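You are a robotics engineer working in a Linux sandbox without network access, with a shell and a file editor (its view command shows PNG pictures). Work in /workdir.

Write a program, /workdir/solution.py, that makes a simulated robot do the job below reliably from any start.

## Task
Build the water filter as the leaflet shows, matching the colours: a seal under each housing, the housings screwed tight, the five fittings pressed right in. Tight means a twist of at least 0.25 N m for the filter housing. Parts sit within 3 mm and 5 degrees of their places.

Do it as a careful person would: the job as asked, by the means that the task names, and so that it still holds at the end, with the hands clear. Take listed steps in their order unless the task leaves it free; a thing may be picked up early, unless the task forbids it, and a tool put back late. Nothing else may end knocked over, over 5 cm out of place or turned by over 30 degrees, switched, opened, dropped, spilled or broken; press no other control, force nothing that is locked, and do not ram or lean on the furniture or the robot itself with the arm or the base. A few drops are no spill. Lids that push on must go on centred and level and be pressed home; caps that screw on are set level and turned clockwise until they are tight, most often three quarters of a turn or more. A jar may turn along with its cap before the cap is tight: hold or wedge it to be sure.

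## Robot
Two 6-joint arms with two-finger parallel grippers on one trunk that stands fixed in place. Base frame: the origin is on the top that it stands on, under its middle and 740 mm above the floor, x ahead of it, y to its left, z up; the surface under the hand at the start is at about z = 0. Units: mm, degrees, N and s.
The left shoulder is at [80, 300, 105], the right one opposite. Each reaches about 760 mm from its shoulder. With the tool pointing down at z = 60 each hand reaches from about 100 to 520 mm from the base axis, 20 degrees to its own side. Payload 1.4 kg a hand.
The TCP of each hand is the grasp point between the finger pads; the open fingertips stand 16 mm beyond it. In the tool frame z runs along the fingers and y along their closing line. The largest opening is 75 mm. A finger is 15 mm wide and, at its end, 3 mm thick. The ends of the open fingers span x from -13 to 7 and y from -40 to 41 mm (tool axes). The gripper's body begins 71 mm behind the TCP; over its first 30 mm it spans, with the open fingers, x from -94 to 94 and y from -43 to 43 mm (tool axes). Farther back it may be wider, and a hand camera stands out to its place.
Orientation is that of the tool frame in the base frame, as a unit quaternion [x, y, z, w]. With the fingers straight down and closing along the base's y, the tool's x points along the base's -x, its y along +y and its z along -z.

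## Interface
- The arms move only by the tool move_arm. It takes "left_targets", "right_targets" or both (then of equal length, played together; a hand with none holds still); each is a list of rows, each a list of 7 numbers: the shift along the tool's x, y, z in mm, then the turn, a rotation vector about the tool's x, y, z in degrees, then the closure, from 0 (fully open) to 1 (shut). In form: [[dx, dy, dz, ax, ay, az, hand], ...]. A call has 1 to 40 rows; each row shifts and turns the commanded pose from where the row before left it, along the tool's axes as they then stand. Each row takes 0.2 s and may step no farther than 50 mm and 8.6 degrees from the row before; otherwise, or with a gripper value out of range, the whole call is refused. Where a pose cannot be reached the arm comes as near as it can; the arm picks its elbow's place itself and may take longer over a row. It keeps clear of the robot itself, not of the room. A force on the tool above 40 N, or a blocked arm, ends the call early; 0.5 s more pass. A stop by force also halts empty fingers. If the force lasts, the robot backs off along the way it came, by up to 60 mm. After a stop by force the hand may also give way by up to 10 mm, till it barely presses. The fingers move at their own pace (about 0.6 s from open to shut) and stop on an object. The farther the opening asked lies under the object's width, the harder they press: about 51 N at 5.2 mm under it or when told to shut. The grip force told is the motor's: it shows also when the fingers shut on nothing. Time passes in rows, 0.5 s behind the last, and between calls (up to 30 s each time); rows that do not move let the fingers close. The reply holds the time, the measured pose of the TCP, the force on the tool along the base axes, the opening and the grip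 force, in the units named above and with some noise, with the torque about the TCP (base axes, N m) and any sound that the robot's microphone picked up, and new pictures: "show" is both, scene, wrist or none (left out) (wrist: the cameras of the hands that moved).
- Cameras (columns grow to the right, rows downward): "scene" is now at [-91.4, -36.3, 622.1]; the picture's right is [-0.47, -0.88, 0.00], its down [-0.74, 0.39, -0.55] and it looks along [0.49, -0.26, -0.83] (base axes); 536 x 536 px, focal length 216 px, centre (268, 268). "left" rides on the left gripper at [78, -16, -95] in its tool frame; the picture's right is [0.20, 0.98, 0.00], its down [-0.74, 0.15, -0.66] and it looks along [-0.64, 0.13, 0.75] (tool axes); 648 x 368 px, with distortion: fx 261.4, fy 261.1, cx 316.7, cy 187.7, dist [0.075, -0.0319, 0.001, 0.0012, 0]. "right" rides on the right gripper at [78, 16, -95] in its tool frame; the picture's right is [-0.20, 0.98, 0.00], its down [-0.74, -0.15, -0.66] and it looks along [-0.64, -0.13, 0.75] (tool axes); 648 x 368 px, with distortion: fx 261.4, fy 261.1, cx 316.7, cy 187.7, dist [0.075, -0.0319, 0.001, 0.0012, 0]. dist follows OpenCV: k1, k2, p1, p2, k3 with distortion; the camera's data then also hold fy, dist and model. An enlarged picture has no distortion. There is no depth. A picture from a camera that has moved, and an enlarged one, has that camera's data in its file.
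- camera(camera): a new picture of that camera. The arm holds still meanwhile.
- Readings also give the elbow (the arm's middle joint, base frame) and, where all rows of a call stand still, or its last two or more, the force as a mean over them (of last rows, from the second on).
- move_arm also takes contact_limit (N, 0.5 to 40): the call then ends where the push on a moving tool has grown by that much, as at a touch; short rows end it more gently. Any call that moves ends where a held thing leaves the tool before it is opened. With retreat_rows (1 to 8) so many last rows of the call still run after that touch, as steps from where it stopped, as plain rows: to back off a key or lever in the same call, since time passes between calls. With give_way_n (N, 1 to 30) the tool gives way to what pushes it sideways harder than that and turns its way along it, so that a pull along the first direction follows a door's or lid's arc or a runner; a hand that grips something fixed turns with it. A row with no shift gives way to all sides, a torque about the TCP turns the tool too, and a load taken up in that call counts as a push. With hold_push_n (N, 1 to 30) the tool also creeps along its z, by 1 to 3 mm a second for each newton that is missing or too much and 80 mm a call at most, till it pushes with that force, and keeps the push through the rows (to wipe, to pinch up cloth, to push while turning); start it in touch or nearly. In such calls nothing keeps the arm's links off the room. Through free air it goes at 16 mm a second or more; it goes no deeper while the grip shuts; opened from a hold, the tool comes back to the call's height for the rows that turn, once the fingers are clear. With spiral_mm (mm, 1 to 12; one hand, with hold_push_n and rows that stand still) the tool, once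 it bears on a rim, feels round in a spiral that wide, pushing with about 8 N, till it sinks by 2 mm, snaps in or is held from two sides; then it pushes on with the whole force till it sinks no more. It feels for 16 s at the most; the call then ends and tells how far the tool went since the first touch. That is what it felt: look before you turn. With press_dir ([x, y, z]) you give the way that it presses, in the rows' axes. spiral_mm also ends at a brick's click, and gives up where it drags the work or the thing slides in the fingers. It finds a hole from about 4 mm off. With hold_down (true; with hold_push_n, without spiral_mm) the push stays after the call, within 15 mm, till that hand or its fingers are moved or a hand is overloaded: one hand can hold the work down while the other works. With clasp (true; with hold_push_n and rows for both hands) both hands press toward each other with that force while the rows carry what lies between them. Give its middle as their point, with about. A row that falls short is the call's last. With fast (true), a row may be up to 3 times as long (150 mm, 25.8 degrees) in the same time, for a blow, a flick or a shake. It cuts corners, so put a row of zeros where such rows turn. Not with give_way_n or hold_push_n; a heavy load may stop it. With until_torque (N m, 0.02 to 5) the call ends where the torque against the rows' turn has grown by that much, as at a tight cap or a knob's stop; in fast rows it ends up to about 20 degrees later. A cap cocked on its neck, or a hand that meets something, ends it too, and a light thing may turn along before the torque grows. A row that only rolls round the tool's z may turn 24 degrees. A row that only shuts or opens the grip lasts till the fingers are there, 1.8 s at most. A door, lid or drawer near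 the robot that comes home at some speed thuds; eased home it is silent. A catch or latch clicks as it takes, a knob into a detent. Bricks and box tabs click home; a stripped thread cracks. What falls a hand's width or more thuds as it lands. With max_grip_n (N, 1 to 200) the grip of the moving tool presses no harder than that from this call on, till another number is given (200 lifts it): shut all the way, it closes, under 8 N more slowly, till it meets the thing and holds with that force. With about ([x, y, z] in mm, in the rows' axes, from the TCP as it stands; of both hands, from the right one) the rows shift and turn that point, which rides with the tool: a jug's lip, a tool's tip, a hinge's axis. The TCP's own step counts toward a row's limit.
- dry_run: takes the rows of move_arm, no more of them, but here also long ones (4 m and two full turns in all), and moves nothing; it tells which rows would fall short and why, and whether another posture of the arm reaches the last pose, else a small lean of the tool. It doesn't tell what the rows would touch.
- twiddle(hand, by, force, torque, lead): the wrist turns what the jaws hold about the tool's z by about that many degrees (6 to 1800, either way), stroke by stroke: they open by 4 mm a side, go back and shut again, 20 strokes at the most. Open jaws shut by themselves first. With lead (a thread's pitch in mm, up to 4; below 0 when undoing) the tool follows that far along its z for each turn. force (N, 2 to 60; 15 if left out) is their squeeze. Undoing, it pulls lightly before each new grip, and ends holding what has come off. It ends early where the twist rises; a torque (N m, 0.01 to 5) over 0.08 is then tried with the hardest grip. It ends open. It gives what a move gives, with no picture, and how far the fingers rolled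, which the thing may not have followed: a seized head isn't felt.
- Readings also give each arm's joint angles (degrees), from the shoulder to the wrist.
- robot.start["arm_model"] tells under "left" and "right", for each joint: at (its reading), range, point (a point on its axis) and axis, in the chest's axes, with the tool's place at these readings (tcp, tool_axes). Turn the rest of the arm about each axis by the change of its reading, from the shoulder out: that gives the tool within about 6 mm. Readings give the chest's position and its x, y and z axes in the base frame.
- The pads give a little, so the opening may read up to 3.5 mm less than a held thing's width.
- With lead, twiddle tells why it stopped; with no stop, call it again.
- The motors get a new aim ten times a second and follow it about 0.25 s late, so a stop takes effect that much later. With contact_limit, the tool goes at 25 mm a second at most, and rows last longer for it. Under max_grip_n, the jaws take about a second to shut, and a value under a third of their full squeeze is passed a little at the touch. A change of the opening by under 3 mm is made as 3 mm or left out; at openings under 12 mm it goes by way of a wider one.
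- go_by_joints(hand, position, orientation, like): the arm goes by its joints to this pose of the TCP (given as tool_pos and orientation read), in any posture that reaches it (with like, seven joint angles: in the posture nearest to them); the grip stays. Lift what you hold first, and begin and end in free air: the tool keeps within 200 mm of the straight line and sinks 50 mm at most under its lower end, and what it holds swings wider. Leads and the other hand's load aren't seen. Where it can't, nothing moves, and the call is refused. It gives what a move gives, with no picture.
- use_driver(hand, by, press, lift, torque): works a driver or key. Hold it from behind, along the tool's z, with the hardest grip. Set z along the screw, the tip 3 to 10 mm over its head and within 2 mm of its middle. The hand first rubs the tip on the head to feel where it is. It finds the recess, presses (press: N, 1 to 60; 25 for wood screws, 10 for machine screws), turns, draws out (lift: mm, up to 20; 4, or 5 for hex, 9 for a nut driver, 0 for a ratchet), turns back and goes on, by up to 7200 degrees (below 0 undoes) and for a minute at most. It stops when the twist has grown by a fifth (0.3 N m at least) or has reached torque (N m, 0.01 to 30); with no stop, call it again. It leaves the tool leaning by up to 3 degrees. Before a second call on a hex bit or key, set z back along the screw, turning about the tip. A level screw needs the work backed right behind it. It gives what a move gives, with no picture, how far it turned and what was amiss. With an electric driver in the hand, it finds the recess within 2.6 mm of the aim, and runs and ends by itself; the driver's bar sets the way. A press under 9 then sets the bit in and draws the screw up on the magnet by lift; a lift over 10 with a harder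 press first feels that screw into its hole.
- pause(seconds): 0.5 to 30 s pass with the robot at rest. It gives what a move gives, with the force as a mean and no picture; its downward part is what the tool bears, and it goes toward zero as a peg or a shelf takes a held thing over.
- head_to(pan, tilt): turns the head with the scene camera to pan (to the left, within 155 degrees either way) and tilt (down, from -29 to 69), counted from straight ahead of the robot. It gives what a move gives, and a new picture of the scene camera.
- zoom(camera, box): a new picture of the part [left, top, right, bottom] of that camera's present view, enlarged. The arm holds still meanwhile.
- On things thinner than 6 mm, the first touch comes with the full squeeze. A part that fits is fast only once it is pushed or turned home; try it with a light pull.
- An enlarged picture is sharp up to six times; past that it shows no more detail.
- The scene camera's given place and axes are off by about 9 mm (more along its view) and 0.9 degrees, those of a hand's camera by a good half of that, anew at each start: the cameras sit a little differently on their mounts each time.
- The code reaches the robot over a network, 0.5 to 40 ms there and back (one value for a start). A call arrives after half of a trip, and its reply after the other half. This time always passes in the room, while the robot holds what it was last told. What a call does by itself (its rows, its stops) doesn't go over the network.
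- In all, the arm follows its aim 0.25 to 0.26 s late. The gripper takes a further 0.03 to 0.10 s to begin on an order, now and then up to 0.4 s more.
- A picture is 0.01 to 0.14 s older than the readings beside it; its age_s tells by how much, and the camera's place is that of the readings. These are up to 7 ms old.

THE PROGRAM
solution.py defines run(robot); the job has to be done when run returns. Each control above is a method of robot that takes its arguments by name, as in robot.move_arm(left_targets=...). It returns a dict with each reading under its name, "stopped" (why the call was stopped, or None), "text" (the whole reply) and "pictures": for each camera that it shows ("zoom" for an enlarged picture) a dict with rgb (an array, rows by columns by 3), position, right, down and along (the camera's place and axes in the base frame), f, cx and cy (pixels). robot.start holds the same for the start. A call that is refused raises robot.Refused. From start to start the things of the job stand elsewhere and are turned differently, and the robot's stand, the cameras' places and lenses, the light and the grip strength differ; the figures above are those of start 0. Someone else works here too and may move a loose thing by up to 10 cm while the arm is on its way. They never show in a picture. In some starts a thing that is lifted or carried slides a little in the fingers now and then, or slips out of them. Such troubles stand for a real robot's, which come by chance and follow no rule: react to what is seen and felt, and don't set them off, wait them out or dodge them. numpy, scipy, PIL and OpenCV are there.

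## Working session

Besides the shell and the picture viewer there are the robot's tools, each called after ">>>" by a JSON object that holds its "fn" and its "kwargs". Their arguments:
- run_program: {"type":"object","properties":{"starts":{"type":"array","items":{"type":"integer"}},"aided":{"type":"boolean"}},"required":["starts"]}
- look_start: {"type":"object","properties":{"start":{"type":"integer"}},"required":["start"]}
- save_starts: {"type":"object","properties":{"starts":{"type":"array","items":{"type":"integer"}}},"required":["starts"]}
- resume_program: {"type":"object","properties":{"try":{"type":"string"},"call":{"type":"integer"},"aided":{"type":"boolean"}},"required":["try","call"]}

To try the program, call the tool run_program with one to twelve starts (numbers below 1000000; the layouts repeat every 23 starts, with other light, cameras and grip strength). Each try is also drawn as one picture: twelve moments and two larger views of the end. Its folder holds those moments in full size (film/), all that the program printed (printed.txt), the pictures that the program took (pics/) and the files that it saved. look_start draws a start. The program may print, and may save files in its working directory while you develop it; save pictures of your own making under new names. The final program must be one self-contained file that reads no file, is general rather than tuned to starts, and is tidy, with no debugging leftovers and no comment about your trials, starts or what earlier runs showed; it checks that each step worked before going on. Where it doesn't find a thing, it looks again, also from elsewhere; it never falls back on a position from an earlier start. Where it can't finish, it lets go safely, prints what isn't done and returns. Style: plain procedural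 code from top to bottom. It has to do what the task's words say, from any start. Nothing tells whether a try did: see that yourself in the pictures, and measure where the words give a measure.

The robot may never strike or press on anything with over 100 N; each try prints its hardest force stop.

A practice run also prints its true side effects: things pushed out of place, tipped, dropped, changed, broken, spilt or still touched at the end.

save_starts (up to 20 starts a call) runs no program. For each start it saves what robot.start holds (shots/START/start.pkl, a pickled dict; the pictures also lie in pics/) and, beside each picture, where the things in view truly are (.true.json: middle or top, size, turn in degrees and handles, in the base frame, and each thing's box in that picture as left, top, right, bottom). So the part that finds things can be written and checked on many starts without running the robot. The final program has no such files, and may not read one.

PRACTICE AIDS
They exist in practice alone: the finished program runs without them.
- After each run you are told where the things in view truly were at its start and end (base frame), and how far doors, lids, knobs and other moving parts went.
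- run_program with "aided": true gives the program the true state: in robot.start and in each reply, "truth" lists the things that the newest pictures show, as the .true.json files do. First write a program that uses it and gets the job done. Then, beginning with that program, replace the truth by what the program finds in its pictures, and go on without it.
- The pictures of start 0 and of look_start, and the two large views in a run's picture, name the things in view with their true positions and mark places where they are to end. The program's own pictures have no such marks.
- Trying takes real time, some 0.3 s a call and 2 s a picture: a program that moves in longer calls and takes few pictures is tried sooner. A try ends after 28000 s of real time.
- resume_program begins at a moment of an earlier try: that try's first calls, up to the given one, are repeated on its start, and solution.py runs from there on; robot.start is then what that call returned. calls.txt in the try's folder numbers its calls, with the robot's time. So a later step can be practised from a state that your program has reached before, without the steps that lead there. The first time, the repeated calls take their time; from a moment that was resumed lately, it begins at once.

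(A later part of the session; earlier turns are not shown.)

```bash
cd /workdir; cat src/i_grasps.py src/k_handling.py
```

```text
# ---------------------------------------------------------------- choosing how to hold a thing

SPINS = turn(2, np.arange(24) * 15 * DEG)
LIFT = 25
RELAY_COST, HANGING_COST = 3.5, 30
TIGHTEST = np.array([-4, -2, -9, 3])  # the least gaps, and room at the joints, that are considered at all


def own_gap(kind, tools, balls):
    centres = balls[:, :3] @ np.swapaxes(tools[..., :3, :3], -1, -2) + tools[..., None, :3, 3]
    return np.min([(distance(solid, centres) - balls[:, 3]).min(-1) for solid in SHAPES[kind]['solids']], 0)


def ways_off(kind, G, width, opening, cost):
    """A grip with each way in which the hand can come off the thing: straight back, or sideways if that is shorter."""
    found, steps = [], np.arange(20, 105, 5)[:, None]
    for way in ((0, 0, -1), (-.94, 0, -.34), (.94, 0, -.34)):
        clear = own_gap(kind, G @ shift(*(steps * way).T), hand_balls('right', width / 2)) > 3
        far = steps[clear.argmax() if clear.any() else -1] + 8
        if not found or far < size(found[0].back) - 10 and own_gap(kind, G @ shift(*far * way / 2), hand_balls('right', opening)) > 3:
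            found.append(SimpleNamespace(tool=G, width=width, opening=opening, cost=cost + .5 * bool(found), back=far * way, odd=False))
        if size(found[0].back) < 55:
            break
    return found


def all_grasps(kind, grips):
    """The grips in which the open hand is clear of the thing and only the fingertips touch it when they close."""
    def fits(G, width, opening):
        backs = hand_balls('right', width)
        return own_gap(kind, G, hand_balls('right', min(opening + 3, 75))) > 3.5 and own_gap(kind, G, backs[backs[:, 2] < -15]) > -1

    return np.array([grasp for G, width, opening, cost in grips if kind == 'seal' or fits(G, width, opening)
                     for grasp in ways_off(kind, G, width, opening, cost)])


GRASPS = {kind: all_grasps(kind, m['grips']) for kind, m in SHAPES.items() if m['grips']}


def hands():
    return [hand for hand, arm in now.arms.items() if arm.usable]


def lowest(tools, balls):
    return (tools[..., 2, :3] @ balls[:, :3].T + tools[..., 2, 3:] - balls[:, 3]).min(-1)


def rate(hand, tools, backs, balls, rise, solids, slack=0):
    """What it costs to have the tool at these poses, to rise from there and to back off; inf where it cannot.

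    With slack, poses that fail by less than that many mm or degrees get a cost too.
    """
    cost, heights = np.full(len(tools), np.inf), lowest(tools, balls)
    ok = np.nonzero(heights > -1)[0]
    if len(ok):
        ok = ok[inverse(hand, tools[ok])[1] > (3 - slack) * DEG]
    if not len(ok):
        return cost
    tools, backs = tools[ok], backs[ok]
    poses = [tools] + [tools @ shift(*backs.T * part) for part in (1, .5) if backs.any()]
    q, room = inverse(hand, np.stack(poses + [raised(tools, rise / part) for part in (1, 2) if rise > 50 * (part - 1)]))
    gap = np.c_[np.full((len(ok), 3), 99.), room.min(0) / DEG]
    for postures in q:
        left = (gap > TIGHTEST - slack).all(1)
        if left.any():
            gap[left, :3] = np.minimum(gap[left, :3], clearance(hand, postures[left], balls, solids))
    view = np.arcsin(tools[:, 2, :3] @ unit(now.arms[hand].eye[:3, 3])) / DEG
    tips, rest, _, room = gap.T
    short = np.c_[(9 - tips) / 4, (1 - tips) * 1.5, (18 - rest) / 5, 4 - rest, (14 - room) / 8, 4 - room, (36 - view) / 20,
                  (1 - heights[ok]) * 1.5]
    cost[ok] = np.where((gap > TIGHTEST - slack).all(1), (np.maximum(short, 0) ** 2).sum(1), np.inf)
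    for T in (T for who, T in now.failures if who == hand):
        askew = 3 - (tools[:, :3, :3] * T[:3, :3]).sum((1, 2))
        cost[ok] += 3 * np.exp(-(size(tools[:, :3, 3] - T[:3, 3]) / 150) ** 2 - askew / (20 * DEG) ** 2)
    return cost


def rate_holds(hand, thing, poses, grasps, rise, spare=99, slack=0):
    """The cost of holding a thing at each of the poses by each of the grasps (the last axis)."""
    cost, solids = np.full(poses.shape[:-2] + (len(grasps),), np.inf), obstacles(hand, [thing])
    openings = np.array([min(grasp.width + spare, grasp.opening) for grasp in grasps])
    for opening in np.unique(openings):
        some, balls = np.nonzero(openings == opening)[0], hand_balls(hand, opening)
        tools = poses[..., None, :, :] @ np.array([grasps[k].tool for k in some])
        backs = np.resize([grasps[k].back for k in some], tools.shape[:-2] + (3,))
        balls = balls[balls[:, 2] < 8] if thing.kind == 'seal' and not grasps[some[0]].odd else balls
        cost[..., some] = rate(hand, tools.reshape(-1, 4, 4), backs.reshape(-1, 3), balls, rise, solids, slack).reshape(tools.shape[:-2])
    return cost


def spun(kind, poses):
    """The poses, each turned about the thing's axis in all the ways that make no difference."""
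    return poses[..., None, :, :] @ (SPINS if SHAPES[kind]['round'] else SPINS[:1])


def rate_picks(hand, thing, poses, grasps, slack=0):
    return rate_holds(hand, thing, spun(thing.kind, poses), grasps, LIFT, slack=slack) + [grasp.cost for grasp in grasps]


def rate_pushes(hand, poses, grasps, force=36):
    """The cost of pushing on a thing at each of the poses by each of the grasps; over 20 where the arm would refuse."""
    q = inverse(hand, poses[..., None, :, :] @ np.array([grasp.tool for grasp in grasps]))[0]
    beyond = force * spring(hand, q, poses[..., None, :3, 3])
    refused = (leeway(hand, q + beyond) < 8) | (inverse(hand, forward(hand, q + beyond))[1] < 0)
    ahead = size((forward(hand, q + beyond) - forward(hand, q))[..., :3, 3])
    return (size(beyond[..., 3:]) / (14 * DEG)) ** 2 + (ahead / 120) ** 2 + 20 * refused


def rate_view(kind, camera):
    """What it costs that a camera at this pose from a held thing misses the seat under it, or cannot tell how it tilts."""
    _, down, along = apply(inv(camera), (0, 0, -10))
    head_on = {'housing': 55 - size(camera[:2, 3]), 'spout': (36 if camera[1, 3] > 0 else 50) - abs(camera[0, 3])}.get(kind, 0)
    return min(max(-down / max(along, 1) - .4, 0) / .1, 5) ** 2 + (max(head_on, 0) / 12) ** 2


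def rate_seats(hand, thing, seat, grasps):
    """The cost of each spin (rows) and grasp at the seat; a thing that is not round has to be turned right afterwards."""
    m, poses = SHAPES[thing.kind], raised(now.base @ seat.pose, seat.short) @ SPINS
    cost = rate_holds(hand, thing, poses, grasps, seat.rise - seat.short, 9)
    if thing.kind in SOCKETS:
        cost += np.minimum(rate_pushes(hand, poses, grasps) / 2, 5) + rate_pushes(hand, poses, grasps, seat.push)
    cost += [rate_view(thing.kind, grasp.tool @ now.arms[hand].eye) for grasp in grasps]
    if not m['round']:
        top = m['dots'][m['dots'][:, 2] > 24]
        gap = gaps(np.swapaxes(poses[:, :3, :3] @ top.T, 1, 2) + poses[:, None, :3, 3], np.ones(len(top)), obstacles(hand, [thing]))
        angle = abs(untwist(SPINS)[:, 5])
        cost += np.where(gap.min(1) > 6, 2.5 * (angle > 0) + angle, np.inf)[:, None]
    return cost


def cheapest(cost, count):
    order = np.argsort(cost)[:count]
    return order[np.isfinite(cost[order])]


def widest(kind):
    """The largest opening with which the fingers take a thing by one of its parts only."""
    return {'seal': 24, 'spout': 39}.get(kind, 75)


def straddled(kind, local, margin):
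    """The leftmost and rightmost of a thing's points that lie between the fingers, taken as larger by a margin."""
    local = local.astype('f')
    points = SHAPES[kind]['fine'].astype('f') @ np.swapaxes(local[:, :3, :3], 1, 2) + local[:, None, :3, 3]
    x, y, z = np.moveaxis(points, -1, 0)
    inside = (x < 7 + margin) & (x > np.interp(z, FINGER_Z, FINGER_BACK) - margin) & (z < 16 + 1.5 * margin) & (abs(y) < widest(kind) / 2 + 10)
    heights = [np.where(inside, side * y, -99) for side in (-1, 1)]
    weights = [np.exp((height - height.max(1, keepdims=True)) / .7) for height in heights]
    return [np.einsum('ij,ijk->ik', weight, points) / weight.sum(1)[:, None] * inside.any(1)[:, None] for weight in weights]


def odd_grasps(hand, thing):
    """Grasps at any angle, on any part of a thing, that get it out of a narrow place; found by trying and improving."""
    kind, solids, pose = thing.kind, obstacles(hand, [thing]), thing.pose
    points = apply(pose, SHAPES[kind]['fine'])
    count, back = min(5000, 2400000 // len(points)), np.array([0, 0, -40])
    yaw, roll, pitch = RNG.uniform(-1, 1, (3, count)) * np.radians([[180], [40], [65]])
    tools = (shift(*(RNG.choice(points, count) + RNG.normal(0, 3, (count, 3))).T)
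             @ turn(2, yaw) @ turn(0, roll) @ turn(1, np.pi + pitch) @ shift(0, 0, -11))
    usual = (spun(kind, pose)[:, None] @ [grasp.tool for grasp in GRASPS[kind]]).reshape(-1, 4, 4)
    tools = np.r_[tools, RNG.permutation(usual[usual[:, 2, 2] < -.4])[:count // 2]]
    play = RNG.uniform(-1, 1, (len(tools), 2)) * [4, 3]  # of the opening and of the hand's place across the thing
    for spread in (.16, .13, .1, .08, .06, .05, .04, .03, .02, .015, 0):
        left, right = (end[:, 1] for end in straddled(kind, inv(tools) @ pose, 2))
        tools = tools @ shift(0, (left + right) / 2 + play[:, 1], 0)
        openings = np.clip((right - left + 14 + play[:, 0]) // 3 * 3, 15, widest(kind))
        cost = np.zeros(len(tools))
        for opening in np.unique(openings):
            some, balls = openings == opening, np.r_[hand_balls(hand, opening), BETWEEN]
            tools[some] = raised(tools[some], np.maximum(1 - lowest(tools[some], balls), 0))
            cost[some] = rate(hand, tools[some], np.resize(back, (some.sum(), 3)), balls, LIFT, solids, 400 * max(spread - .015, 0))
        local = inv(tools) @ pose
        (left, right), (one, other) = (straddled(kind, local, margin) for margin in (2, -3.3))
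        width, own = other[:, 1] - one[:, 1], 10
        for fault in (np.maximum(6 - openings / 2 - left[:, 1], 0) / 1.5, np.maximum(6 - openings / 2 + right[:, 1], 0) / 1.5,
                      (right[:, 1] - left[:, 1] - width) / .5, size((other - one)[:, ::2]) / np.maximum(width, 10) / .2,
                      (one + other)[:, 1] / 6, 2 * np.maximum((4 if kind == 'seal' else 8) - width, 0),
                      np.maximum(8 - own_gap(kind, inv(local), PALM), 0) / 2, size(local[:, :3] @ (*SHAPES[kind]['centre'], 1)) / 40):
            own = own + fault ** 2
        ranked = cheapest(cost + own, len(cost))
        _, first = np.unique(np.round(local[ranked, :3, :3] * 1.2).reshape(-1, 9), axis=0, return_index=True)
        best = ranked[np.union1d(np.arange(len(ranked))[:8], np.sort(first)[:20])].repeat(24)
        if not len(best):
            return []
        jog = RNG.normal(0, spread, (len(best), 8)) * [20, 0, 15, 1, 1.5, 2, 10, 8] * (np.arange(len(best)) % 24 > 0)[:, None]
        tools, play = tools[best] @ twist(jog[:, :6]), play[best] + jog[:, 6:]
    return [SimpleNamespace(tool=inv(local[k]), width=width[k], opening=openings[k], cost=own[k], back=back, odd=True)
            for k in ranked[np.sort(first)[:5]] if own[k] < 70]


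def free_places(thing, rest, count):
    """Poses in which a thing can rest like this on the table, with room all round."""
    m, poses = SHAPES[thing.kind], turn(2, RNG.uniform(0, 2 * np.pi, 12 * count)) @ rest
    poses[:, :2, 3] += RNG.uniform((110, -560), (560, 240), (12 * count, 2)) - poses[:, :2, :3] @ m['centre']
    dots = np.swapaxes(poses[:, :3, :3] @ m['dots'].T, 1, 2) + poses[:, None, :3, 3]
    return poses[gaps(dots, np.full(len(m['dots']), 6.), obstacles('right', [thing])).min(1) > ROOMY - 1][:count]


def hanging(kind, grasp):
    """The pose over the table from which a thing in this grasp best falls into a handy rest, after what that costs."""
    m, (roll, pitch) = SHAPES[kind], np.mgrid[-50:51:10, -50:51:10].reshape(2, -1) * DEG
    tools = turn(0, roll) @ turn(1, np.pi + pitch)
    poses = tools @ inv(grasp.tool)
    foot = (poses[:, 2, :3] @ m['corners'].T).min(1) + poses[:, 2, 3]
    drop = np.maximum(foot + 2 - lowest(tools, hand_balls('right', grasp.opening)), 0)
    askew = np.arccos(np.clip(spun(kind, m['rests'])[..., 2, :3] @ poses[:, 2, :3].T, -1, 1)).min(1)
    cost = ((askew / (25 * DEG)) ** 2 + 6 * (np.arange(len(askew)) > 1)[:, None]).min(0) + (drop / 10) ** 2 + 2 * (roll ** 2 + pitch ** 2)
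    return cost.min(), raised(poses, drop - foot)[cost.argmin()]


def plan_relay(thing, seat, options, enough, rests):
    """Of options (hand, grasps, their costs): the best way to lay a thing down where it can be taken to its seat."""
    grasps, best = GRASPS[thing.kind], None
    seats = {hand: rate_seats(hand, thing, seat, grasps).min(0) for hand in hands()}
    for batch in range(12):
        rest = rests[batch % len(rests)]
        above = [lowest(spun(thing.kind, rest) @ grasp.tool, hand_balls('right', grasp.opening)).max() > .5 for grasp in grasps]
        places = free_places(thing, rest, 70)
        there = [rate_holds(hand, thing, spun(thing.kind, raised(places, 2)), held, LIFT, 9) + cost for hand, held, cost in options]
        ok = cheapest(np.min([cost.min((1, 2)) for cost in there], 0), 40)
        onward = np.full(len(ok), 40.) + abs(places[ok, 1, 3] - now.base[1, 3]) / 50
        for hand, at_seat in seats.items():
            some = cheapest(np.where(above, at_seat + [grasp.cost for grasp in grasps] + 2 * RNG.random(len(grasps)), np.inf), 16)
            if len(some) and len(ok):
                cost = rate_picks(hand, thing, places[ok], grasps[some]) + at_seat[some] + thing.trouble[hand]
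                onward = np.minimum(onward, cost.min((1, 2)))
        for (hand, held, _), cost in zip(options, there):
            source = now.arms[hand].tool if thing.pose is None else thing.pose
            way = size(places[ok, :2, 3] - source[:2, 3])[:, None, None] / [80 if grasp.odd else 400 for grasp in held]
            total = cost[ok] + onward[:, None, None] + way + RELAY_COST * (1 + thing.relays) + 3 * (thing.kind in SOCKETS and rest[2, 2] > .9)
            if total.min(initial=np.inf) < (best.cost if best else np.inf):
                k, spin, g = np.unravel_index(total.argmin(), total.shape)
                best = SimpleNamespace(cost=total.min(), thing=thing, hand=hand, grasp=held[g], place=spun(thing.kind, places[ok[k]])[spin])
        if best and batch and best.cost < enough + RELAY_COST * thing.relays + min(cost.min() for cost in seats.values()) + batch / 2:
            break
    return best


def in_rack(thing):
    return thing.kind == 'spout' and thing.pose[2, 2] > .9 and bool(things_of('rack'))


def plan_fetch(things, seat):
    """The best thing, hand and grasp for a seat, going there at once or by way of a place on the table."""
    grasps, plans, options = GRASPS[things[0].kind], [], {}
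    seats = {hand: rate_seats(hand, things[0], seat, grasps).min(0) for hand in hands()}
    for k, thing in enumerate(things):
        picks = {hand: rate_picks(hand, thing, thing.pose, grasps).min(0) + thing.trouble[hand] for hand in hands()}
        cramped = min(cost.min() for cost in picks.values()) > 18 and not in_rack(thing)
        for hand, cost in picks.items():
            plans += [SimpleNamespace(cost=(cost + seats[hand])[g], thing=thing, hand=hand, grasp=grasps[g], place=None)
                      for g in cheapest(cost + seats[hand], 1)]
            some = np.r_[grasps[cheapest(cost + RNG.random(len(cost)), 14)], odd_grasps(hand, thing) if cramped else []]
            if len(some):
                options.setdefault(k, []).append((hand, some, rate_picks(hand, thing, thing.pose, some).min(0) + thing.trouble[hand]))
    for k, choice in options.items():
        least = min(cost.min() for _, _, cost in choice) + RELAY_COST + 2
        if all(plan.cost > least + RELAY_COST * things[k].relays + min(cost.min() for cost in seats.values()) for plan in plans):
            plans += filter(None, [plan_relay(things[k], seat, choice, least, SHAPES[things[k].kind]['rests'][:2])])
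            for hand, some, costs in choice:
                for grasp, cost in zip(some, costs):
                    more, place = hanging(things[k].kind, grasp)
                    plans += [SimpleNamespace(cost=cost + more + HANGING_COST + 2 * RELAY_COST * things[k].relays, thing=things[k], hand=hand, grasp=grasp, place=place)] * int(cost < np.inf)
    return min(plans, key=lambda plan: plan.cost, default=None)


# ---------------------------------------------------------------- picking things up and laying them down

GRIP_FORCE = {'seal': 14, 'yellow': 30, 'black': 30, 'orange': 30, 'housing': 40}


def reach(plan, leniency):
    """Brings the open hand in front of the thing and looks at it from there; gives the tool's pose for the grip, if that still suits."""
    hand, thing, grasp = plan.hand, plan.thing, plan.grasp
    cost = rate_picks(hand, thing, thing.pose, [grasp])[:, 0]
    tool = spun(thing.kind, thing.pose)[cost.argmin()] @ grasp.tool
    approach = inverse(hand, tool @ shift(*grasp.back))[0]
    travel(hand, approach, grasp.opening)
    if not relocate(hand, thing) or now.stale or thing.doubtful:
        return None
    tools = spun(thing.kind, thing.pose) @ grasp.tool
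    change = untwist(inv(tool) @ tools)
    again = rate_picks(hand, thing, thing.pose, [grasp], 3)[:, 0]
    again[(size(change[:, :3]) > 12) | (size(change[:, 3:]) > 20 * DEG)] = np.inf
    if again.min() > 1.3 * cost.min() + leniency:
        return None
    if size(now.arms[hand].q - approach) > .1:
        travel(hand, inverse(hand, tools[again.argmin()] @ shift(*grasp.back))[0])
    tool = tools[again.argmin()]
    return raised(tool, thing.error + max(.5 - lowest(tool, hand_balls(hand, grasp.opening)), 0) * (thing.kind != 'seal'))


def draw_out(hand):
    """Draws the spout out of the rack, leaning it to the rack's middle so that it does not jam; tells whether the rack stayed."""
    arm, rack = now.arms[hand], things_of('rack')[0]
    start, (foot, axis) = arm.tool, (arm.tool @ arm.in_hand)[:3, [3, 2]].T
    for lean in (4.5, 8, 2, 11):
        tilt = np.cross(axis, UP + lean * DEG * unit((rack.pose[:3, 3] - foot) * [1, 1, 0]))
        tool = shift(*foot) @ twist([0, 0, 0, *tilt]) @ shift(*-foot) @ start
        drive(hand, line(hand, raised(tool, 3)), 4)
        drive(hand, line(hand, raised(tool, LIFT)), 6)
        p = observe(hand, rack)
        _, T = max((settle('rack', raised(rack.pose, height), p, [12, 8, 5, 3, 2, 1], (15, 15, play, play / 2, play / 2, 8))
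                    for height, play in ((0, 1), (0, 10), (18, 10))), key=lambda fit: fit[0])
        print('  drawn', len(now.log), lean, f'{_:.2f}', apply(T, (*RACK_HOLES[0][:2], 0)))  #dbg
        if apply(T, (*RACK_HOLES[0][:2], 0))[2] < 10:
            return True
        drive(hand, line(hand, start), 6)
    return False


def lift(hand, tool):
    """Lifts the gripped thing, and puts it back if something heavy comes with it; tells whether it came alone."""
    drive(hand, line(hand, raised(tool, LIFT)), 10)
    alone = now.arms[hand].force[2] > -9
    if not alone:
        drive(hand, line(hand, tool), 8)
    return alone


def pick(plan, tool):
    """Grips the thing, lifts it and checks that it came along."""
    hand, thing, grasp = plan.hand, plan.thing, plan.grasp
    arm = now.arms[hand]
    thing.trouble[hand] += 2
    pinpoint(hand, tool @ shift(*grasp.back * .8), tool, (0, 0, 0), 1.5)
    drive(hand, line(hand, tool), 8, still=2)
    if short_of(hand, tool) > 2.8 and learn_sag(hand, inverse(hand, tool)[0], .6):
        drive(hand, line(hand, tool), 8, still=2)
    print('  at', len(now.log), (inv(tool) @ arm.tool)[:3, 3], arm.force)  #dbg
    if short_of(hand, tool) > 7:
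        print(f'Something is in the way to the {thing.kind}')
    else:
        if thing.kind == 'seal' and not grasp.odd:
            drive(hand, line(hand, raised(tool, -2.5)), 5, press=3.5 * (thing.pose[2, 2] > .985), still=2)
        grip(hand, 0, GRIP_FORCE.get(thing.kind, 55))
    print('  grip', len(now.log), arm.opening, grasp.width, (inv(tool) @ arm.tool)[:3, 3], arm.force)  #dbg
    as_planned = abs(arm.opening - grasp.width) < 7
    if arm.closure < 1 or arm.opening < 3 or not (as_planned or grasp.odd):
        grip(hand, grasp.opening)
        drive(hand, line(hand, tool @ shift(*grasp.back)), 12)
        require(False, f'the fingers missed the {thing.kind}')
    in_hand = twist(untwist(inv(arm.tool) @ tool) * [1, 0, 1, 0, 1, 0]) @ inv(grasp.tool)
    arm.held, arm.in_hand, arm.grasp, arm.width = thing, in_hand, grasp, arm.opening if as_planned else np.inf
    arm.doubts = 2 if grasp.odd else -2 * (thing.kind == 'spout')
    racked, source, thing.pose = in_rack(thing), thing.pose, None
    if not (draw_out(hand) if racked else lift(hand, tool)):
        let_go(hand)
        require(False, f'the {thing.kind} is stuck')
    if not observe(hand)['held']:
        if arm.opening > 3:
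            drive(hand, line(hand, tool), 8)
            let_go(hand)
        arm.held, thing.pose = None, source
        relocate(hand, thing)
        require(False, f'the {thing.kind} did not come along')
    arm.width = arm.opening
    thing.trouble[hand] -= 2


def check_hold(hand):
    """Notices a thing that has left the fingers."""
    arm = now.arms[hand]
    thing = arm.held
    if not observe(hand)['held']:
        forget(thing, arm.tool[:3, 3] * [1, 1, 0])
        arm.held = None
        require(False, f'the {thing.kind} has slipped out')


def present_grasp(hand):
    arm = now.arms[hand]
    return SimpleNamespace(**dict(vars(arm.grasp), tool=inv(arm.in_hand), width=max(arm.opening, 4.7)))


def let_go(hand):
    """Opens the fingers as far as there is room, and backs off."""
    arm = now.arms[hand]
    thing, tool, solids = arm.held, arm.tool, obstacles(hand)
    thing.pose, arm.held = tool @ arm.in_hand, None
    openings = np.minimum(max(arm.opening, 5) + np.array([11, 16, 21]), 75)
    roomy = [opening for opening in openings if clearance(hand, arm.q[None], hand_balls(hand, opening), solids).min() > 5]
    grip(hand, max(roomy, default=openings[0]))
    drive(hand, line(hand, tool @ shift(*arm.grasp.back)), 10)
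    return thing


def lay_down(hand, seat):
    """Lays the held thing where it can be gripped anew for its seat; failing that, as it hangs from the fingers."""
    arm = now.arms[hand]
    kind, options = arm.held.kind, [(hand, [present_grasp(hand)], np.zeros(1))]
    plan = plan_relay(arm.held, seat, options, RELAY_COST + 2, SHAPES[kind]['rests'][:2])
    if not plan or plan.cost > 2 * HANGING_COST:
        plan = plan_relay(arm.held, seat, options, 50, [hanging(kind, present_grasp(hand))[1]]) or plan
    require(plan, f'there is no room to lay the {kind} down')
    print('  LAY', len(now.log), f'{plan.cost:.1f}', plan.place[:3, 3], plan.place[:3, 2])  #dbg
    travel(hand, inverse(hand, raised(plan.place, LIFT) @ inv(arm.in_hand))[0])
    check_hold(hand)
    tool = plan.place @ inv(arm.in_hand)
    room = min(apply(plan.place, SHAPES[kind]['corners'])[:, 2].min() + 1.5, lowest(tool, hand_balls(hand, arm.grasp.opening)) - .5)
    drive(hand, line(hand, raised(tool, -room)), 7, still=2)
    thing = let_go(hand)
    thing.pose, thing.relays = plan.place, thing.relays + 1
    relocate(hand, thing)


def on_base(thing):
    return (abs(apply(inv(now.base), middle(thing))[:2]) < (135, 68)).all()


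def fetch(kind, seat):
    """Picks up a loose thing of this kind, one that has dropped onto the base or else the handiest; gives the plan for it."""
    for leniency in (4, 8, 14, 22, 32, 45):
        review(overview(picture(order('camera', camera='scene')['pictures']['scene'], 'scene')))
        if now.stale:
            rescan()
            search(5)
        if all(thing.seat for thing in things_of(kind)):
            search(12)
        for thing in things_of(kind):
            if thing.doubtful:
                look_into(thing)
        loose = [thing for thing in things_of(kind) if not thing.seat]
        require(not seat.thing, f'the {kind} has dropped into its seat')
        require(loose, f'no {kind} is to be found')
        plan = plan_fetch([thing for thing in loose if on_base(thing)] or loose, seat)
        require(plan, f'the {kind} cannot be reached')
        print('PLAN', len(now.log), kind, f'{plan.cost:.1f}', plan.hand, middle(plan.thing), 'relay' * (plan.place is not None), 'odd' * plan.grasp.odd, inv(plan.grasp.tool)[:3, 2], inv(plan.grasp.tool)[:3, 3], plan.grasp.back)  #dbg
        tool = reach(plan, leniency)
        if tool is not None:
            pick(plan, tool)
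            return plan
    require(False, f'the {kind} does not keep still')
```

```bash
cd /workdir; cat src/d_body.py src/e_paths.py src/f_motion.py
```

```text
# ---------------------------------------------------------------- the robot's body and what it must keep off

# The finger along the tool's z: where its sloping edge lies and how thick it is.
FINGER_Z = np.array([-62, -50, -40, -20, 0, 16.])
FINGER_BACK = np.array([-94, -92, -62, -38, -20, -7.5])
FINGER_THICK = np.array([27, 27, 22, 14, 8, 3.])


def finger_balls():
    balls = []
    for z in (14.5, 10, 4, -3, -11, -20, -31, -43, -53):
        r, back = np.interp(z, FINGER_Z, FINGER_THICK) / 2, np.interp(z, FINGER_Z, FINGER_BACK)
        count = int(np.ceil((7 - back - 2 * r) / max(1.7 * r, 6))) + 1
        balls += [(x, r, z, r) for x in np.linspace(back + r, 7 - r, count)]
    return np.array(balls)


FINGER = finger_balls()
BETWEEN = FINGER[(FINGER[:, 2] < -15) & (FINGER[:, 0] < -20)][::2] * [1, 0, 1, 1]  # where the fingers must not catch anything else
PALM = np.array([(x, y, -73, 13) for x in (-83, -57, -30, -4) for y in (-32, 0, 32)]
                + [(-44, 0, z, 32) for z in (-105, -135, -166)]
                + [(-75, 0, -92, 19), (10, 5, -103, 8), (35, 9, -101, 8), (58, 13, -99, 8), (83, 17, -99, 18)])
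ARM = ([(1, (0, 0, 0), 45)] + [(1, (0, 0, z), 39) for z in (55, 105, 155, 205)] + [(1, (0, 0, 264), 52), (2, (35, 0, 45), 52)]
       + [(2, (x, 0, 60), 35) for x in (95, 145, 195)] + [(2, (245, 0, 60), 44), (3, (35, 0, 45), 36), (3, (74, 0, 60), 42)])
FIXTURES = [can(30, 0, 450, turn(1, -17 * DEG)), can(56, 0, 14), can(42, 0, 50)] + [
    solid for y in (-300, 300) for solid in (box((24, y - 100, 0), (96, y + 100, 8)), can(44, 0, 70, shift(60, y, 0)))]
# The hand and the fixtures as the robot reckons them when it keeps them apart by itself: balls, and rods with their radii.
GUARD = np.array([(x, side * y, z, r) for side in (1, -1) for x, y, z, r in (
    (-4, 40, 10, 13), (-2, 46, -41, 19), (-78, 49, -62, 23), (-72, 10, -87, 31), (-6, 56, -66, 15))]
    + [(-44, 0, -110, 35), (-42, 0, -172, 35), (85, 19, -110, 20)])
RODS = [(can(0, 0, 450, turn(1, -17 * DEG)), 42), (can(0, 0, 0), 65)] + [
    rod for y in (-300, 300) for rod in ((box((60, y - 73, 26), (60, y + 73, 26)), 41), (can(0, 0, 113, shift(60, y, 0)), 48))]


def hand_balls(hand, opening):
    """Balls (x, y, z, radius) that fill the hand, in the tool's frame; the fingers come first."""
    finger = FINGER + [0, opening / 2, 0, 0]
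    return np.r_[finger, finger * [1, -1, 1, 1], PALM * [1, SIDE[hand], 1, 1]]


def body_balls(hand, q, balls):
    """Centres and radii of the given balls on the tool and of the arm's balls, for a stack of postures."""
    F = frames(hand, q)
    arm = np.stack([F[link][..., :3, :] @ (*centre, 1) for link, centre, _ in ARM], -2)
    tool = balls[:, :3] @ np.swapaxes(F[6][..., :3, :3], -1, -2) + F[6][..., None, :3, 3]
    return np.concatenate([tool, arm], -2), np.r_[balls[:, 3], [r for _, _, r in ARM]]


def hand_faces(opening):
    """The hand as its own camera sees it, a little oversize, in the tool's frame."""
    faces = [block((-94, -50, -84), (11, 50, -61), 'black')[0]]
    for side in (1, -1):
        rings = np.array([[(9, -.8, z), (9, t + 2.5, z), (x - 2, t + 2.5, z), (x - 2, -.8, z), (9, -.8, z)]
                          for z, x, t in zip(FINGER_Z + [0, 0, 0, 0, 0, 3], FINGER_BACK, FINGER_THICK)])
        rings = np.r_[rings, 0 * rings[:1] + rings[-1].mean(0)] + [0, opening / 2, 0]
        faces.append(quads(rings * [1, side, 1], 'black')[0][:, ::side])
    return np.concatenate(faces)


def distance(solid, points):
    T, half = solid
    local = (points - T[:3, 3]) @ T[:3, :3]
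    if len(half) == 1:
        return size(local) - half[0]
    if len(half) == 2:
        local = np.stack([size(local[..., :2]), local[..., 2]], -1)
    over = abs(local) - half
    return size(np.maximum(over, 0)) + np.minimum(over.max(-1), 0)


def solids_of(kind, T):
    return [(T @ S, half) for S, half in SHAPES[kind]['solids']]


def cover(p, centres, radii, mask):
    """Marks in mask where balls lie in the picture."""
    ring = np.array([(np.cos(a), np.sin(a)) for a in np.arange(12) * np.pi / 6])
    for centre, r in zip(apply(inv(p['pose']), centres), radii):
        if centre[2] > r + 20:
            across = unit(np.cross(centre, (0, 1, 0)))
            rim = centre + 1.04 * r * ring @ np.array([across, np.cross(unit(centre), across)])
            cv2.fillConvexPoly(mask, np.clip(pixel(p, rim), -9000, 9000).astype(np.int32), 1)


def cover_solids(p, solids, margin, mask):
    a = np.arange(16) * np.pi / 8
    for T, half in solids:
        h = half + margin
        foot = h[0] * np.c_[np.cos(a), np.sin(a)] if len(h) == 2 else h[:2] * [(1, 1), (1, -1), (-1, 1), (-1, -1)]
        corners = apply(inv(p['pose']) @ T, [(x, y, z) for x, y in foot for z in (-h[-1], h[-1])])
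        if corners[:, 2].min() > 20:
            cv2.fillConvexPoly(mask, cv2.convexHull(np.clip(pixel(p, corners), -9000, 9000).astype(np.int32)), 1)


# ---------------------------------------------------------------- keeping clear

CELL = 4.
CELLS = np.stack(np.meshgrid(np.arange(-100, 800, CELL), np.arange(-900, 800, CELL), 0, indexing='ij'), -1)[:, :, 0]
SWEEP = np.array([400, 400, 350, 250, 200, 130])  # how far the hand goes for each radian of a joint
ROOMY = 26
# Ever less choosy ways: the clearance, how fast it is gained from the ends, the length of a leg and how far the legs stray.
WAYS = [((25, 25, 115), (.12, .12, .35), 9000, .3), ((20, 20, 80), (.08, .08, .25), 300, .4), ((18, 18, 50), (.06, .06, .15), 200, .5),
        ((8, 10, 20), (.02, .02, .05), 100, .6), ((8, 10, 20), (.02, .02, .05), 50, 1), ((3, 4, 10), (0, 0, .01), 50, .6)]


def other_hand(hand):
    return 'left' if hand == 'right' else 'right'


def obstacles(hand, but=()):
    """The solids that this arm must keep off: the fixtures, the things on the table and the other, parked arm."""
    other = other_hand(hand)
    centres, radii = body_balls(other, PARK, np.r_[hand_balls(other, 75)[-len(PALM):], [(-15, 0, -25, 55)]])
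    return (FIXTURES + solids_of('base', now.base) + [(shift(*c), np.array([r])) for c, r in zip(centres, radii)]
            + [solid for thing in now.things if thing.pose is not None and not any(thing is it for it in but)
               for solid in solids_of(thing.kind, thing.pose)])


def gaps(centres, radii, solids):
    """The gap from each ball to the room and the solids; gaps over ROOMY are not told apart."""
    points, r = centres.reshape(-1, 3), np.resize(radii, centres.shape[:-1]).ravel()
    x, y, z = points.T.copy()
    gap = np.minimum(y - now.wall - np.clip((150 - x) / 10, 0, 25), ROOMY + r)
    for top, lean, field in now.fields:
        i = np.clip((x - lean * z - CELLS[0, 0, 0]) / CELL + .5, 0, field.shape[0] - 1).astype(int)
        j = np.clip((y - CELLS[0, 0, 1]) / CELL + .5, 0, field.shape[1] - 1).astype(int)
        gap = np.minimum(gap, np.sqrt(field[i, j] ** 2 + np.maximum(z - top, 0) ** 2))
    gap -= r
    low, high = (points - r[:, None]).min(0) - ROOMY, (points + r[:, None]).max(0) + ROOMY
    for T, half in solids:
        extent = abs(T[:3, :3]) @ half[[0, -2 % len(half), -1]]
        if (T[:3, 3] + extent > low).all() and (T[:3, 3] - extent < high).all():
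            near = np.nonzero(abs(z - T[2, 3]) - r < extent[2] + ROOMY)[0]
            for k, along in enumerate((x, y)):
                near = near[abs(along[near] - T[k, 3]) - r[near] < extent[k] + ROOMY]
            gap[near] = np.minimum(gap[near], distance((T, half), points[near]) - r[near])
    return gap.reshape(centres.shape[:-1])


def leeway(hand, q):
    """How far postures are from those that the robot refuses because it would meet itself."""
    centres, radii = body_balls(hand, q - now.arms[hand].model[:6], GUARD * [1, SIDE[hand], 1, 1])
    own, upper = slice(len(GUARD)), slice(len(GUARD), len(GUARD) + 5)
    apart = size(centres[..., own, None, :] - centres[..., None, upper, :]) - radii[own, None] - radii[upper]
    gap = np.min([distance(rod, centres) - radius for rod, radius in RODS], 0) - radii
    return np.minimum(apart.min((-1, -2)), np.delete(gap, upper, -1).min(-1))


def clearance(hand, q, balls, solids):
    """Three columns, for each posture: the gap at the fingertips, the gap elsewhere and the height above the table."""
    centres, radii = body_balls(hand, q, balls)
    keep = np.r_[:len(balls), len(balls) + 2:len(radii)]
    gap, tips = gaps(centres[:, keep], radii[keep], solids), np.r_[balls[:, 2] > -25, np.zeros(len(ARM) - 2, bool)]
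    return np.c_[gap[:, tips].min(1), np.minimum(gap[:, ~tips].min(1), 1.5 * leeway(hand, q) - 2), (centres[..., 2] - radii)[:, keep].min(1)]


def between(a, b, step):
    return a + (b - a) * np.linspace(0, 1, 2 + int(size((b - a) * SWEEP) / step))[1:, None]


def way_out(hand, q, balls, solids):
    """Short steps that lead from the posture q back and up, out of a narrow place."""
    path, gap = [q], clearance(hand, q[None], balls, solids)[0, :2].min()
    while gap < ROOMY - 1 and len(path) < 9:
        here = forward(hand, path[-1])
        poses = raised(here, RNG.uniform(0, 9, 80)) @ twist(RNG.normal([0, 0, -5, 0, 0, 0], [4, 3, 5, .015, .04, .015], (80, 6)))
        steps, room = inverse(hand, poses)
        found = clearance(hand, steps, balls, solids).min(1)
        gain = found + (poses[:, :3, 3] - here[:3, 3]) @ (UP - here[:3, 2]) / 8 + np.minimum(room, 8 * DEG) / DEG
        gain[(room < DEG) | (found < gap - 1)] = -np.inf
        if np.isinf(gain.max()):
            break
        path.append(steps[gain.argmax()])
        gap = found[gain.argmax()]
    return path


def route(hand, start, goal, balls, solids):
    """Postures that lead from start to goal, high and well clear except near the two ends; None if there is no way."""
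    leaving, arriving = way_out(hand, start, balls, solids), way_out(hand, goal, balls, solids)
    ends = start, goal = np.array([leaving[-1], arriving[-1]])
    at_ends = clearance(hand, ends, balls, solids)
    for wanted, slope, stride, scatter in WAYS:
        def free(q):
            away = size((q[:, None] - ends) * SWEEP)[..., None]
            need = np.minimum(wanted, (at_ends - 2 + away * slope).min(1))
            reachable = inverse(hand, forward(hand, q))
            return ((clearance(hand, q, balls, solids) >= need).all(1) & (size(reachable[0] - q) < .01)
                    & (reachable[1] > np.minimum(3 * DEG, away.min((1, 2)) / 2000)))

        share, lift, stray = RNG.random((3, int(900 * scatter), 1))
        nodes = start + np.clip(2.2 * share - .6, 0, 1) * (goal - start)
        nodes += lift * ((PARK - nodes) * [0, 1, 1, 1, .6, 0] + RNG.normal(0, scatter, nodes.shape) * stray)
        nodes = np.r_[ends, nodes[free(nodes)][:300]]
        lengths, checked = size((nodes[:, None] - nodes) * SWEEP), set()
        lengths += lengths ** 2 / stride + 25
        doubt = np.maximum(150 - clearance(hand, nodes, balls, solids)[:, 2], 0) / 2
        for _ in range(100):
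            cost, before = dijkstra(lengths + doubt, indices=1, return_predecessors=True)
            if np.isinf(cost[0]):
                break
            chain = [0]
            while chain[-1] != 1:
                chain.append(before[chain[-1]])
            for a, b in zip(chain, chain[1:]):
                if (a, b) not in checked and not free(between(nodes[a], nodes[b], 14)).all():
                    lengths[a, b] = lengths[b, a] = np.inf
                    doubt[[a, b]] += 80
                    break
                checked.add((a, b))
            else:
                return np.array(leaving[1:] + list(nodes[chain[1:-1]]) + arriving[::-1])
    return None


def viewpoints(hand, spot, near, far, steep, gap):
    """Postures from which the hand's camera sees a spot from above, between two distances, with a gap all round."""
    count = 6000
    around, tilt = RNG.uniform(0, 2 * np.pi, count), np.arccos(RNG.uniform(np.cos(steep), 1, count))
    camera = (shift(*spot) @ turn(2, around) @ turn(1, np.pi - tilt) @ shift(0, 0, -RNG.uniform(near, far, count))
              @ turn(2, RNG.uniform(0, 2 * np.pi, count)) @ turn(0, RNG.uniform(-.25, -.08, count)))
    q, room = inverse(hand, camera @ inv(now.arms[hand].eye))
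    q = q[room > 8 * DEG][:400]
    if len(q):
        balls = carried(hand) + [0, 0, 0, max(gap - 20, 0)]
        q = q[clearance(hand, q, balls, obstacles(hand)).min(1) > min(gap, 20)]
    if len(q):
        rays = (forward(hand, q) @ now.arms[hand].eye)[:, None, :3, 3] - spot
        sights = spot + unit(rays) * np.arange(45, near, 15)[:, None]
        solids = [solid for solid in obstacles(hand) if distance(solid, np.array(spot)) > 0]
        q = q[gaps(sights, np.full(sights.shape[1], 8.), solids).min(1) > 0]
    return q


# ---------------------------------------------------------------- moving the soft arms

FRICTION = np.radians([.3, .6, .5, .65, .45, .4])  # how far each joint stays behind its aim
STIFFNESS = np.array([80, 80, 80, 10, 10, 10.])  # N m for each radian
# How the true joints differ from their readings: offset, bending under load and play; then the camera's own error.
MODEL = np.r_[np.zeros(6), np.radians([0, .06, .08, .45, .7, .7, -.1, -.05, 0, 0, -.04, -.04]), np.zeros(6)]
MODEL_SPREAD = np.r_[np.radians([2] * 6 + [.01, .08, .1, .3, .3, .4] + [.08] * 6), 3, 3, 3, np.radians([.4] * 3)]


def pose_of(reply, hand):
    T = shift(*reply[hand + '_tool_pos'])
    T[:3, :3] = Rotation.from_quat(reply[hand + '_orientation']).as_matrix()
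    return T


def misreading(hand, q, way, model):
    return model[..., :6] + model[..., 6:12] * gravity_load(hand, q) + model[..., 12:18] * way


def spring(hand, q, point):
    """How far each joint's aim has to lie beyond q for each newton of downward push at a point."""
    return -jacobian(hand, q, point)[..., 2] / STIFFNESS


def take_readings(reply):
    for hand, arm in now.arms.items():
        if hand + '_tool_pos' in reply:
            read = inverse(hand, pose_of(reply, hand))[0]
            arm.went = np.where(abs(read - arm.read) > .2 * DEG, arm.way, arm.went)
            arm.read, arm.q = read, read + misreading(hand, read, arm.went, arm.model)
            arm.tool, arm.opening = forward(hand, arm.q), reply[hand + '_opening']
            arm.force, arm.torque = np.array(reply[hand + '_ft_force']), np.array(reply[hand + '_wrist_torque'])


def order(name, **args):
    reply = getattr(now.robot, name)(**args)
    now.log.append((name, args, {k: v for k, v in reply.items() if k != 'pictures'}))  #dbg
    take_readings(reply)
    return reply


def wake(robot):
    vars(now).update(robot=robot, arms={}, things=[], hints=[], fields=[], seats=[], failures=[], tints={}, wall=-900, stale=False,
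                     goal=('right', np.eye(4)))
    now.log, now.notes = [], []  #dbg
    for hand in SIDE:
        T = pose_of(robot.start, hand)
        pictures = robot.start['pictures']
        raw = pictures[hand] if hand in pictures else robot.camera(camera=hand)['pictures'][hand]
        q, eye = inverse(hand, T)[0], inv(T) @ camera_pose(raw)
        now.arms[hand] = SimpleNamespace(read=q, aim=q, sag=np.zeros(6), way=np.zeros(6), went=np.zeros(6), closure=0.,
                                         model=MODEL, told_eye=eye, eye=eye, held=None, in_hand=None, lost=False)
    take_readings(robot.start)


def rows_for(hand, aims, pace):
    """Rows that take the commanded pose through the aims, about pace mm at a time, starting and ending gently."""
    fine = [now.arms[hand].aim]
    for aim in aims:
        fine += list(between(fine[-1], aim, pace))
    fine = np.array(fine)
    steps = np.unique(np.r_[np.arange(len(fine)), np.array([.35, len(fine) - 1.35])[:2 * (pace > 15)]])
    poses = forward(hand, np.stack([np.interp(steps, np.arange(len(fine)), joint) for joint in fine.T], -1))
    rows = []
    for a, b in zip(poses, poses[1:]):
        step = untwist(inv(a) @ b)
        count = int(max(size(step[:3]) / 48, size(step[3:]) / (8.3 * DEG))) + 1
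        for k in range(count):
            rows.append([*step[:3] @ twist(step * k / count)[:3, :3] / count, *step[3:] / DEG / count])
    return rows


def send(hand, rows, **options):
    """Plays rows and gives the reply. After a stop the commanded poses are no longer known and are taken from the readings."""
    closure = now.arms[hand].closure
    for k in range(0, len(rows), 40):
        reply = order('move_arm', **{hand + '_targets': [[*map(float, row), closure] for row in rows[k:k + 40]]}, **options)
        print('STOP', len(now.log), reply['text'][-400:-150] if not reply['stopped'] else '', now.arms[hand].force, now.arms[hand].aim / DEG, (now.arms[hand].aim - now.arms[hand].read) / DEG) if reply['stopped'] or 'out of reach' in reply['text'] else 0  #dbg
        if reply['stopped']:
            for arm in now.arms.values():
                arm.aim, arm.lost = arm.read, True
            require(False, f"the {hand} arm was {reply['stopped'].split(';')[0]}")
        if 'out of reach' in reply['text']:
            now.arms[hand].aim, now.arms[hand].lost = now.arms[hand].read, True
            resync(hand)
            require(False, f'the {hand} arm could not reach a place')
    return reply


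def resync(hand):
    """Gives the arm, in free air, a commanded pose that is known exactly."""
    arm = now.arms[hand]
    T = forward(hand, arm.read)
    try:
        order('go_by_joints', hand=hand, position=T[:3, 3].tolist(), orientation=Rotation.from_matrix(T[:3, :3]).as_quat().tolist())
    except now.robot.Refused:
        return
    arm.aim, arm.sag, arm.lost = inverse(hand, T)[0], np.zeros(6), False


def drive(hand, postures, pace=40, press=0, still=1, **options):
    """Takes the true arm through the postures, with its sag and friction allowed for, pushing down with press newtons."""
    arm, aims = now.arms[hand], []
    point = (0, 0, 12) if arm.held is None else arm.in_hand[:3, 3]
    for before, q, force in zip([arm.q, *postures], postures, np.broadcast_to(press, len(postures))):
        arm.way = np.where(abs(q - before) > .12 * DEG, np.sign(q - before), arm.way)
        push = force * spring(hand, q, apply(forward(hand, q), point))
        aim = q - misreading(hand, q, arm.way, arm.model) + arm.sag + FRICTION * arm.way + push
        aims.append(np.clip(aim, LOW + DEG, HIGH - DEG))
    rows = rows_for(hand, aims, pace) + [[0] * 6] * still
    arm.aim = aims[-1]
    return send(hand, rows, **options)


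def short_of(hand, goal):
    return size(now.arms[hand].tool[:3, 3] - goal[:3, 3])


def learn_sag(hand, q, gain):
    """Adds what the arm is short of q to its allowance for sag; False where it is held up by something."""
    arm = now.arms[hand]
    free = short_of(hand, forward(hand, q)) < 9 and size(arm.force) < 9
    if free:
        arm.sag = np.clip(arm.sag + gain * (q - arm.q), -1.2 * DEG, 1.2 * DEG)
    return free


def pinpoint(hand, goal, onward, point, tolerance):
    """Brings a point of the tool closely to its place, with each joint last moving as it will on the way onward."""
    arm = now.arms[hand]
    q, further = inverse(hand, np.array([goal, onward]))[0]
    way = np.where(abs(further - q) > .15 * DEG, np.sign(further - q), np.where(arm.way, arm.way, 1))
    run_up = q - way * np.radians([.8, .8, .8, 1.2, 1.2, 1.2]) - (further - q) * 6 / size(onward[:3, 3] - goal[:3, 3])
    for _ in range(4):
        drive(hand, [run_up, (run_up + q) / 2, q], 9, still=2)
        miss = size((apply(arm.tool, point) - apply(goal, point)) * [1, 1, .4])
        if not learn_sag(hand, q, .7) or miss < tolerance:
            break


def line(hand, goal):
    """The postures along a straight move of the tool."""
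    start = now.arms[hand].tool
    move = untwist(inv(start) @ goal)
    count = int(max(size(move[:3]), size(move[3:]) * 200) / 6) + 1
    q, room = inverse(hand, start @ twist(np.linspace(0, 1, count + 1)[1:, None] * move))
    require(room.min() > -4 * DEG, 'a place is out of reach')
    return q


def carried(hand):
    """The balls of the hand as it is now, with points on what it holds."""
    arm = now.arms[hand]
    balls = hand_balls(hand, max(arm.opening, 75 * (1 - arm.closure)))
    if arm.held is None:
        return balls
    points = apply(arm.in_hand, SHAPES[arm.held.kind]['dots'])
    return np.r_[balls, np.c_[points, np.ones(len(points))]]


def grip(hand, opening, force=200):
    now.arms[hand].closure = float(np.clip(1 - opening / 75, 0, 1))
    send(hand, [[0] * 6], max_grip_n=force)


def withdraw(hand):
    """Goes gently back and up till the hand is in free air."""
    arm = now.arms[hand]
    path = way_out(hand, arm.q, carried(hand), obstacles(hand))
    if len(path) > 1:
        drive(hand, path[1:], 12)
    if arm.lost:
        resync(hand)


def travel(hand, goal, opening=None):
    """Goes to a posture round all obstacles, with the other arm parked; the fingers change their opening once they are clear."""
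    arm = now.arms[hand]
    if goal is not PARK:
        park(other_hand(hand))
        now.goal = hand, forward(hand, goal)
    reopen = opening is not None and abs(opening - 75 * (1 - arm.closure)) > 2
    if arm.lost or reopen:
        withdraw(hand)
    if reopen:
        grip(hand, opening)
    arm.sag = arm.sag / 2
    path = route(hand, arm.q, goal, carried(hand), obstacles(hand))
    require(path is not None, 'there is no clear way')
    drive(hand, path)
    if size((arm.q - goal) * SWEEP) > 11 and size(arm.force) < 7:
        print('  drift', len(now.log), (arm.q - goal) / DEG)  #dbg
        resync(hand)
        drive(hand, [goal], 12)
    arm.lost = short_of(hand, forward(hand, goal)) > 14
    print('  travel', len(now.log), f'{short_of(hand, forward(hand, goal)):.1f}', arm.force) if short_of(hand, forward(hand, goal)) > 7 else 0  #dbg
    require(not arm.lost, f'the {hand} hand did not get to its place')


def park(hand):
    if size(now.arms[hand].q - PARK) > .15:
        travel(hand, PARK)


def look(hand):
    """A picture from the hand's camera, with the fingers entered as hiding what lies behind them."""
    arm = now.arms[hand]
    raw = order('camera', camera=hand)['pictures'][hand]
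    p = picture(raw, hand)
    p['pose'] = arm.tool @ arm.eye
    faces = apply(inv(arm.eye), hand_faces(arm.opening))
    p['screens'].append(screen(p, faces))
    for uv in pixel(p, faces[faces[..., 2].min(1) > 5]):
        cv2.fillConvexPoly(p['known'], np.round(uv).astype(np.int32), 1)
    p['known'] &= p['label'] == COLOURS.index('black')
    now.notes.append(('look', hand, len(now.log), p['pose'], arm.eye, arm.opening, arm.held and arm.held.kind, arm.in_hand, dict(raw, rgb=0)))  #dbg
    return p
```

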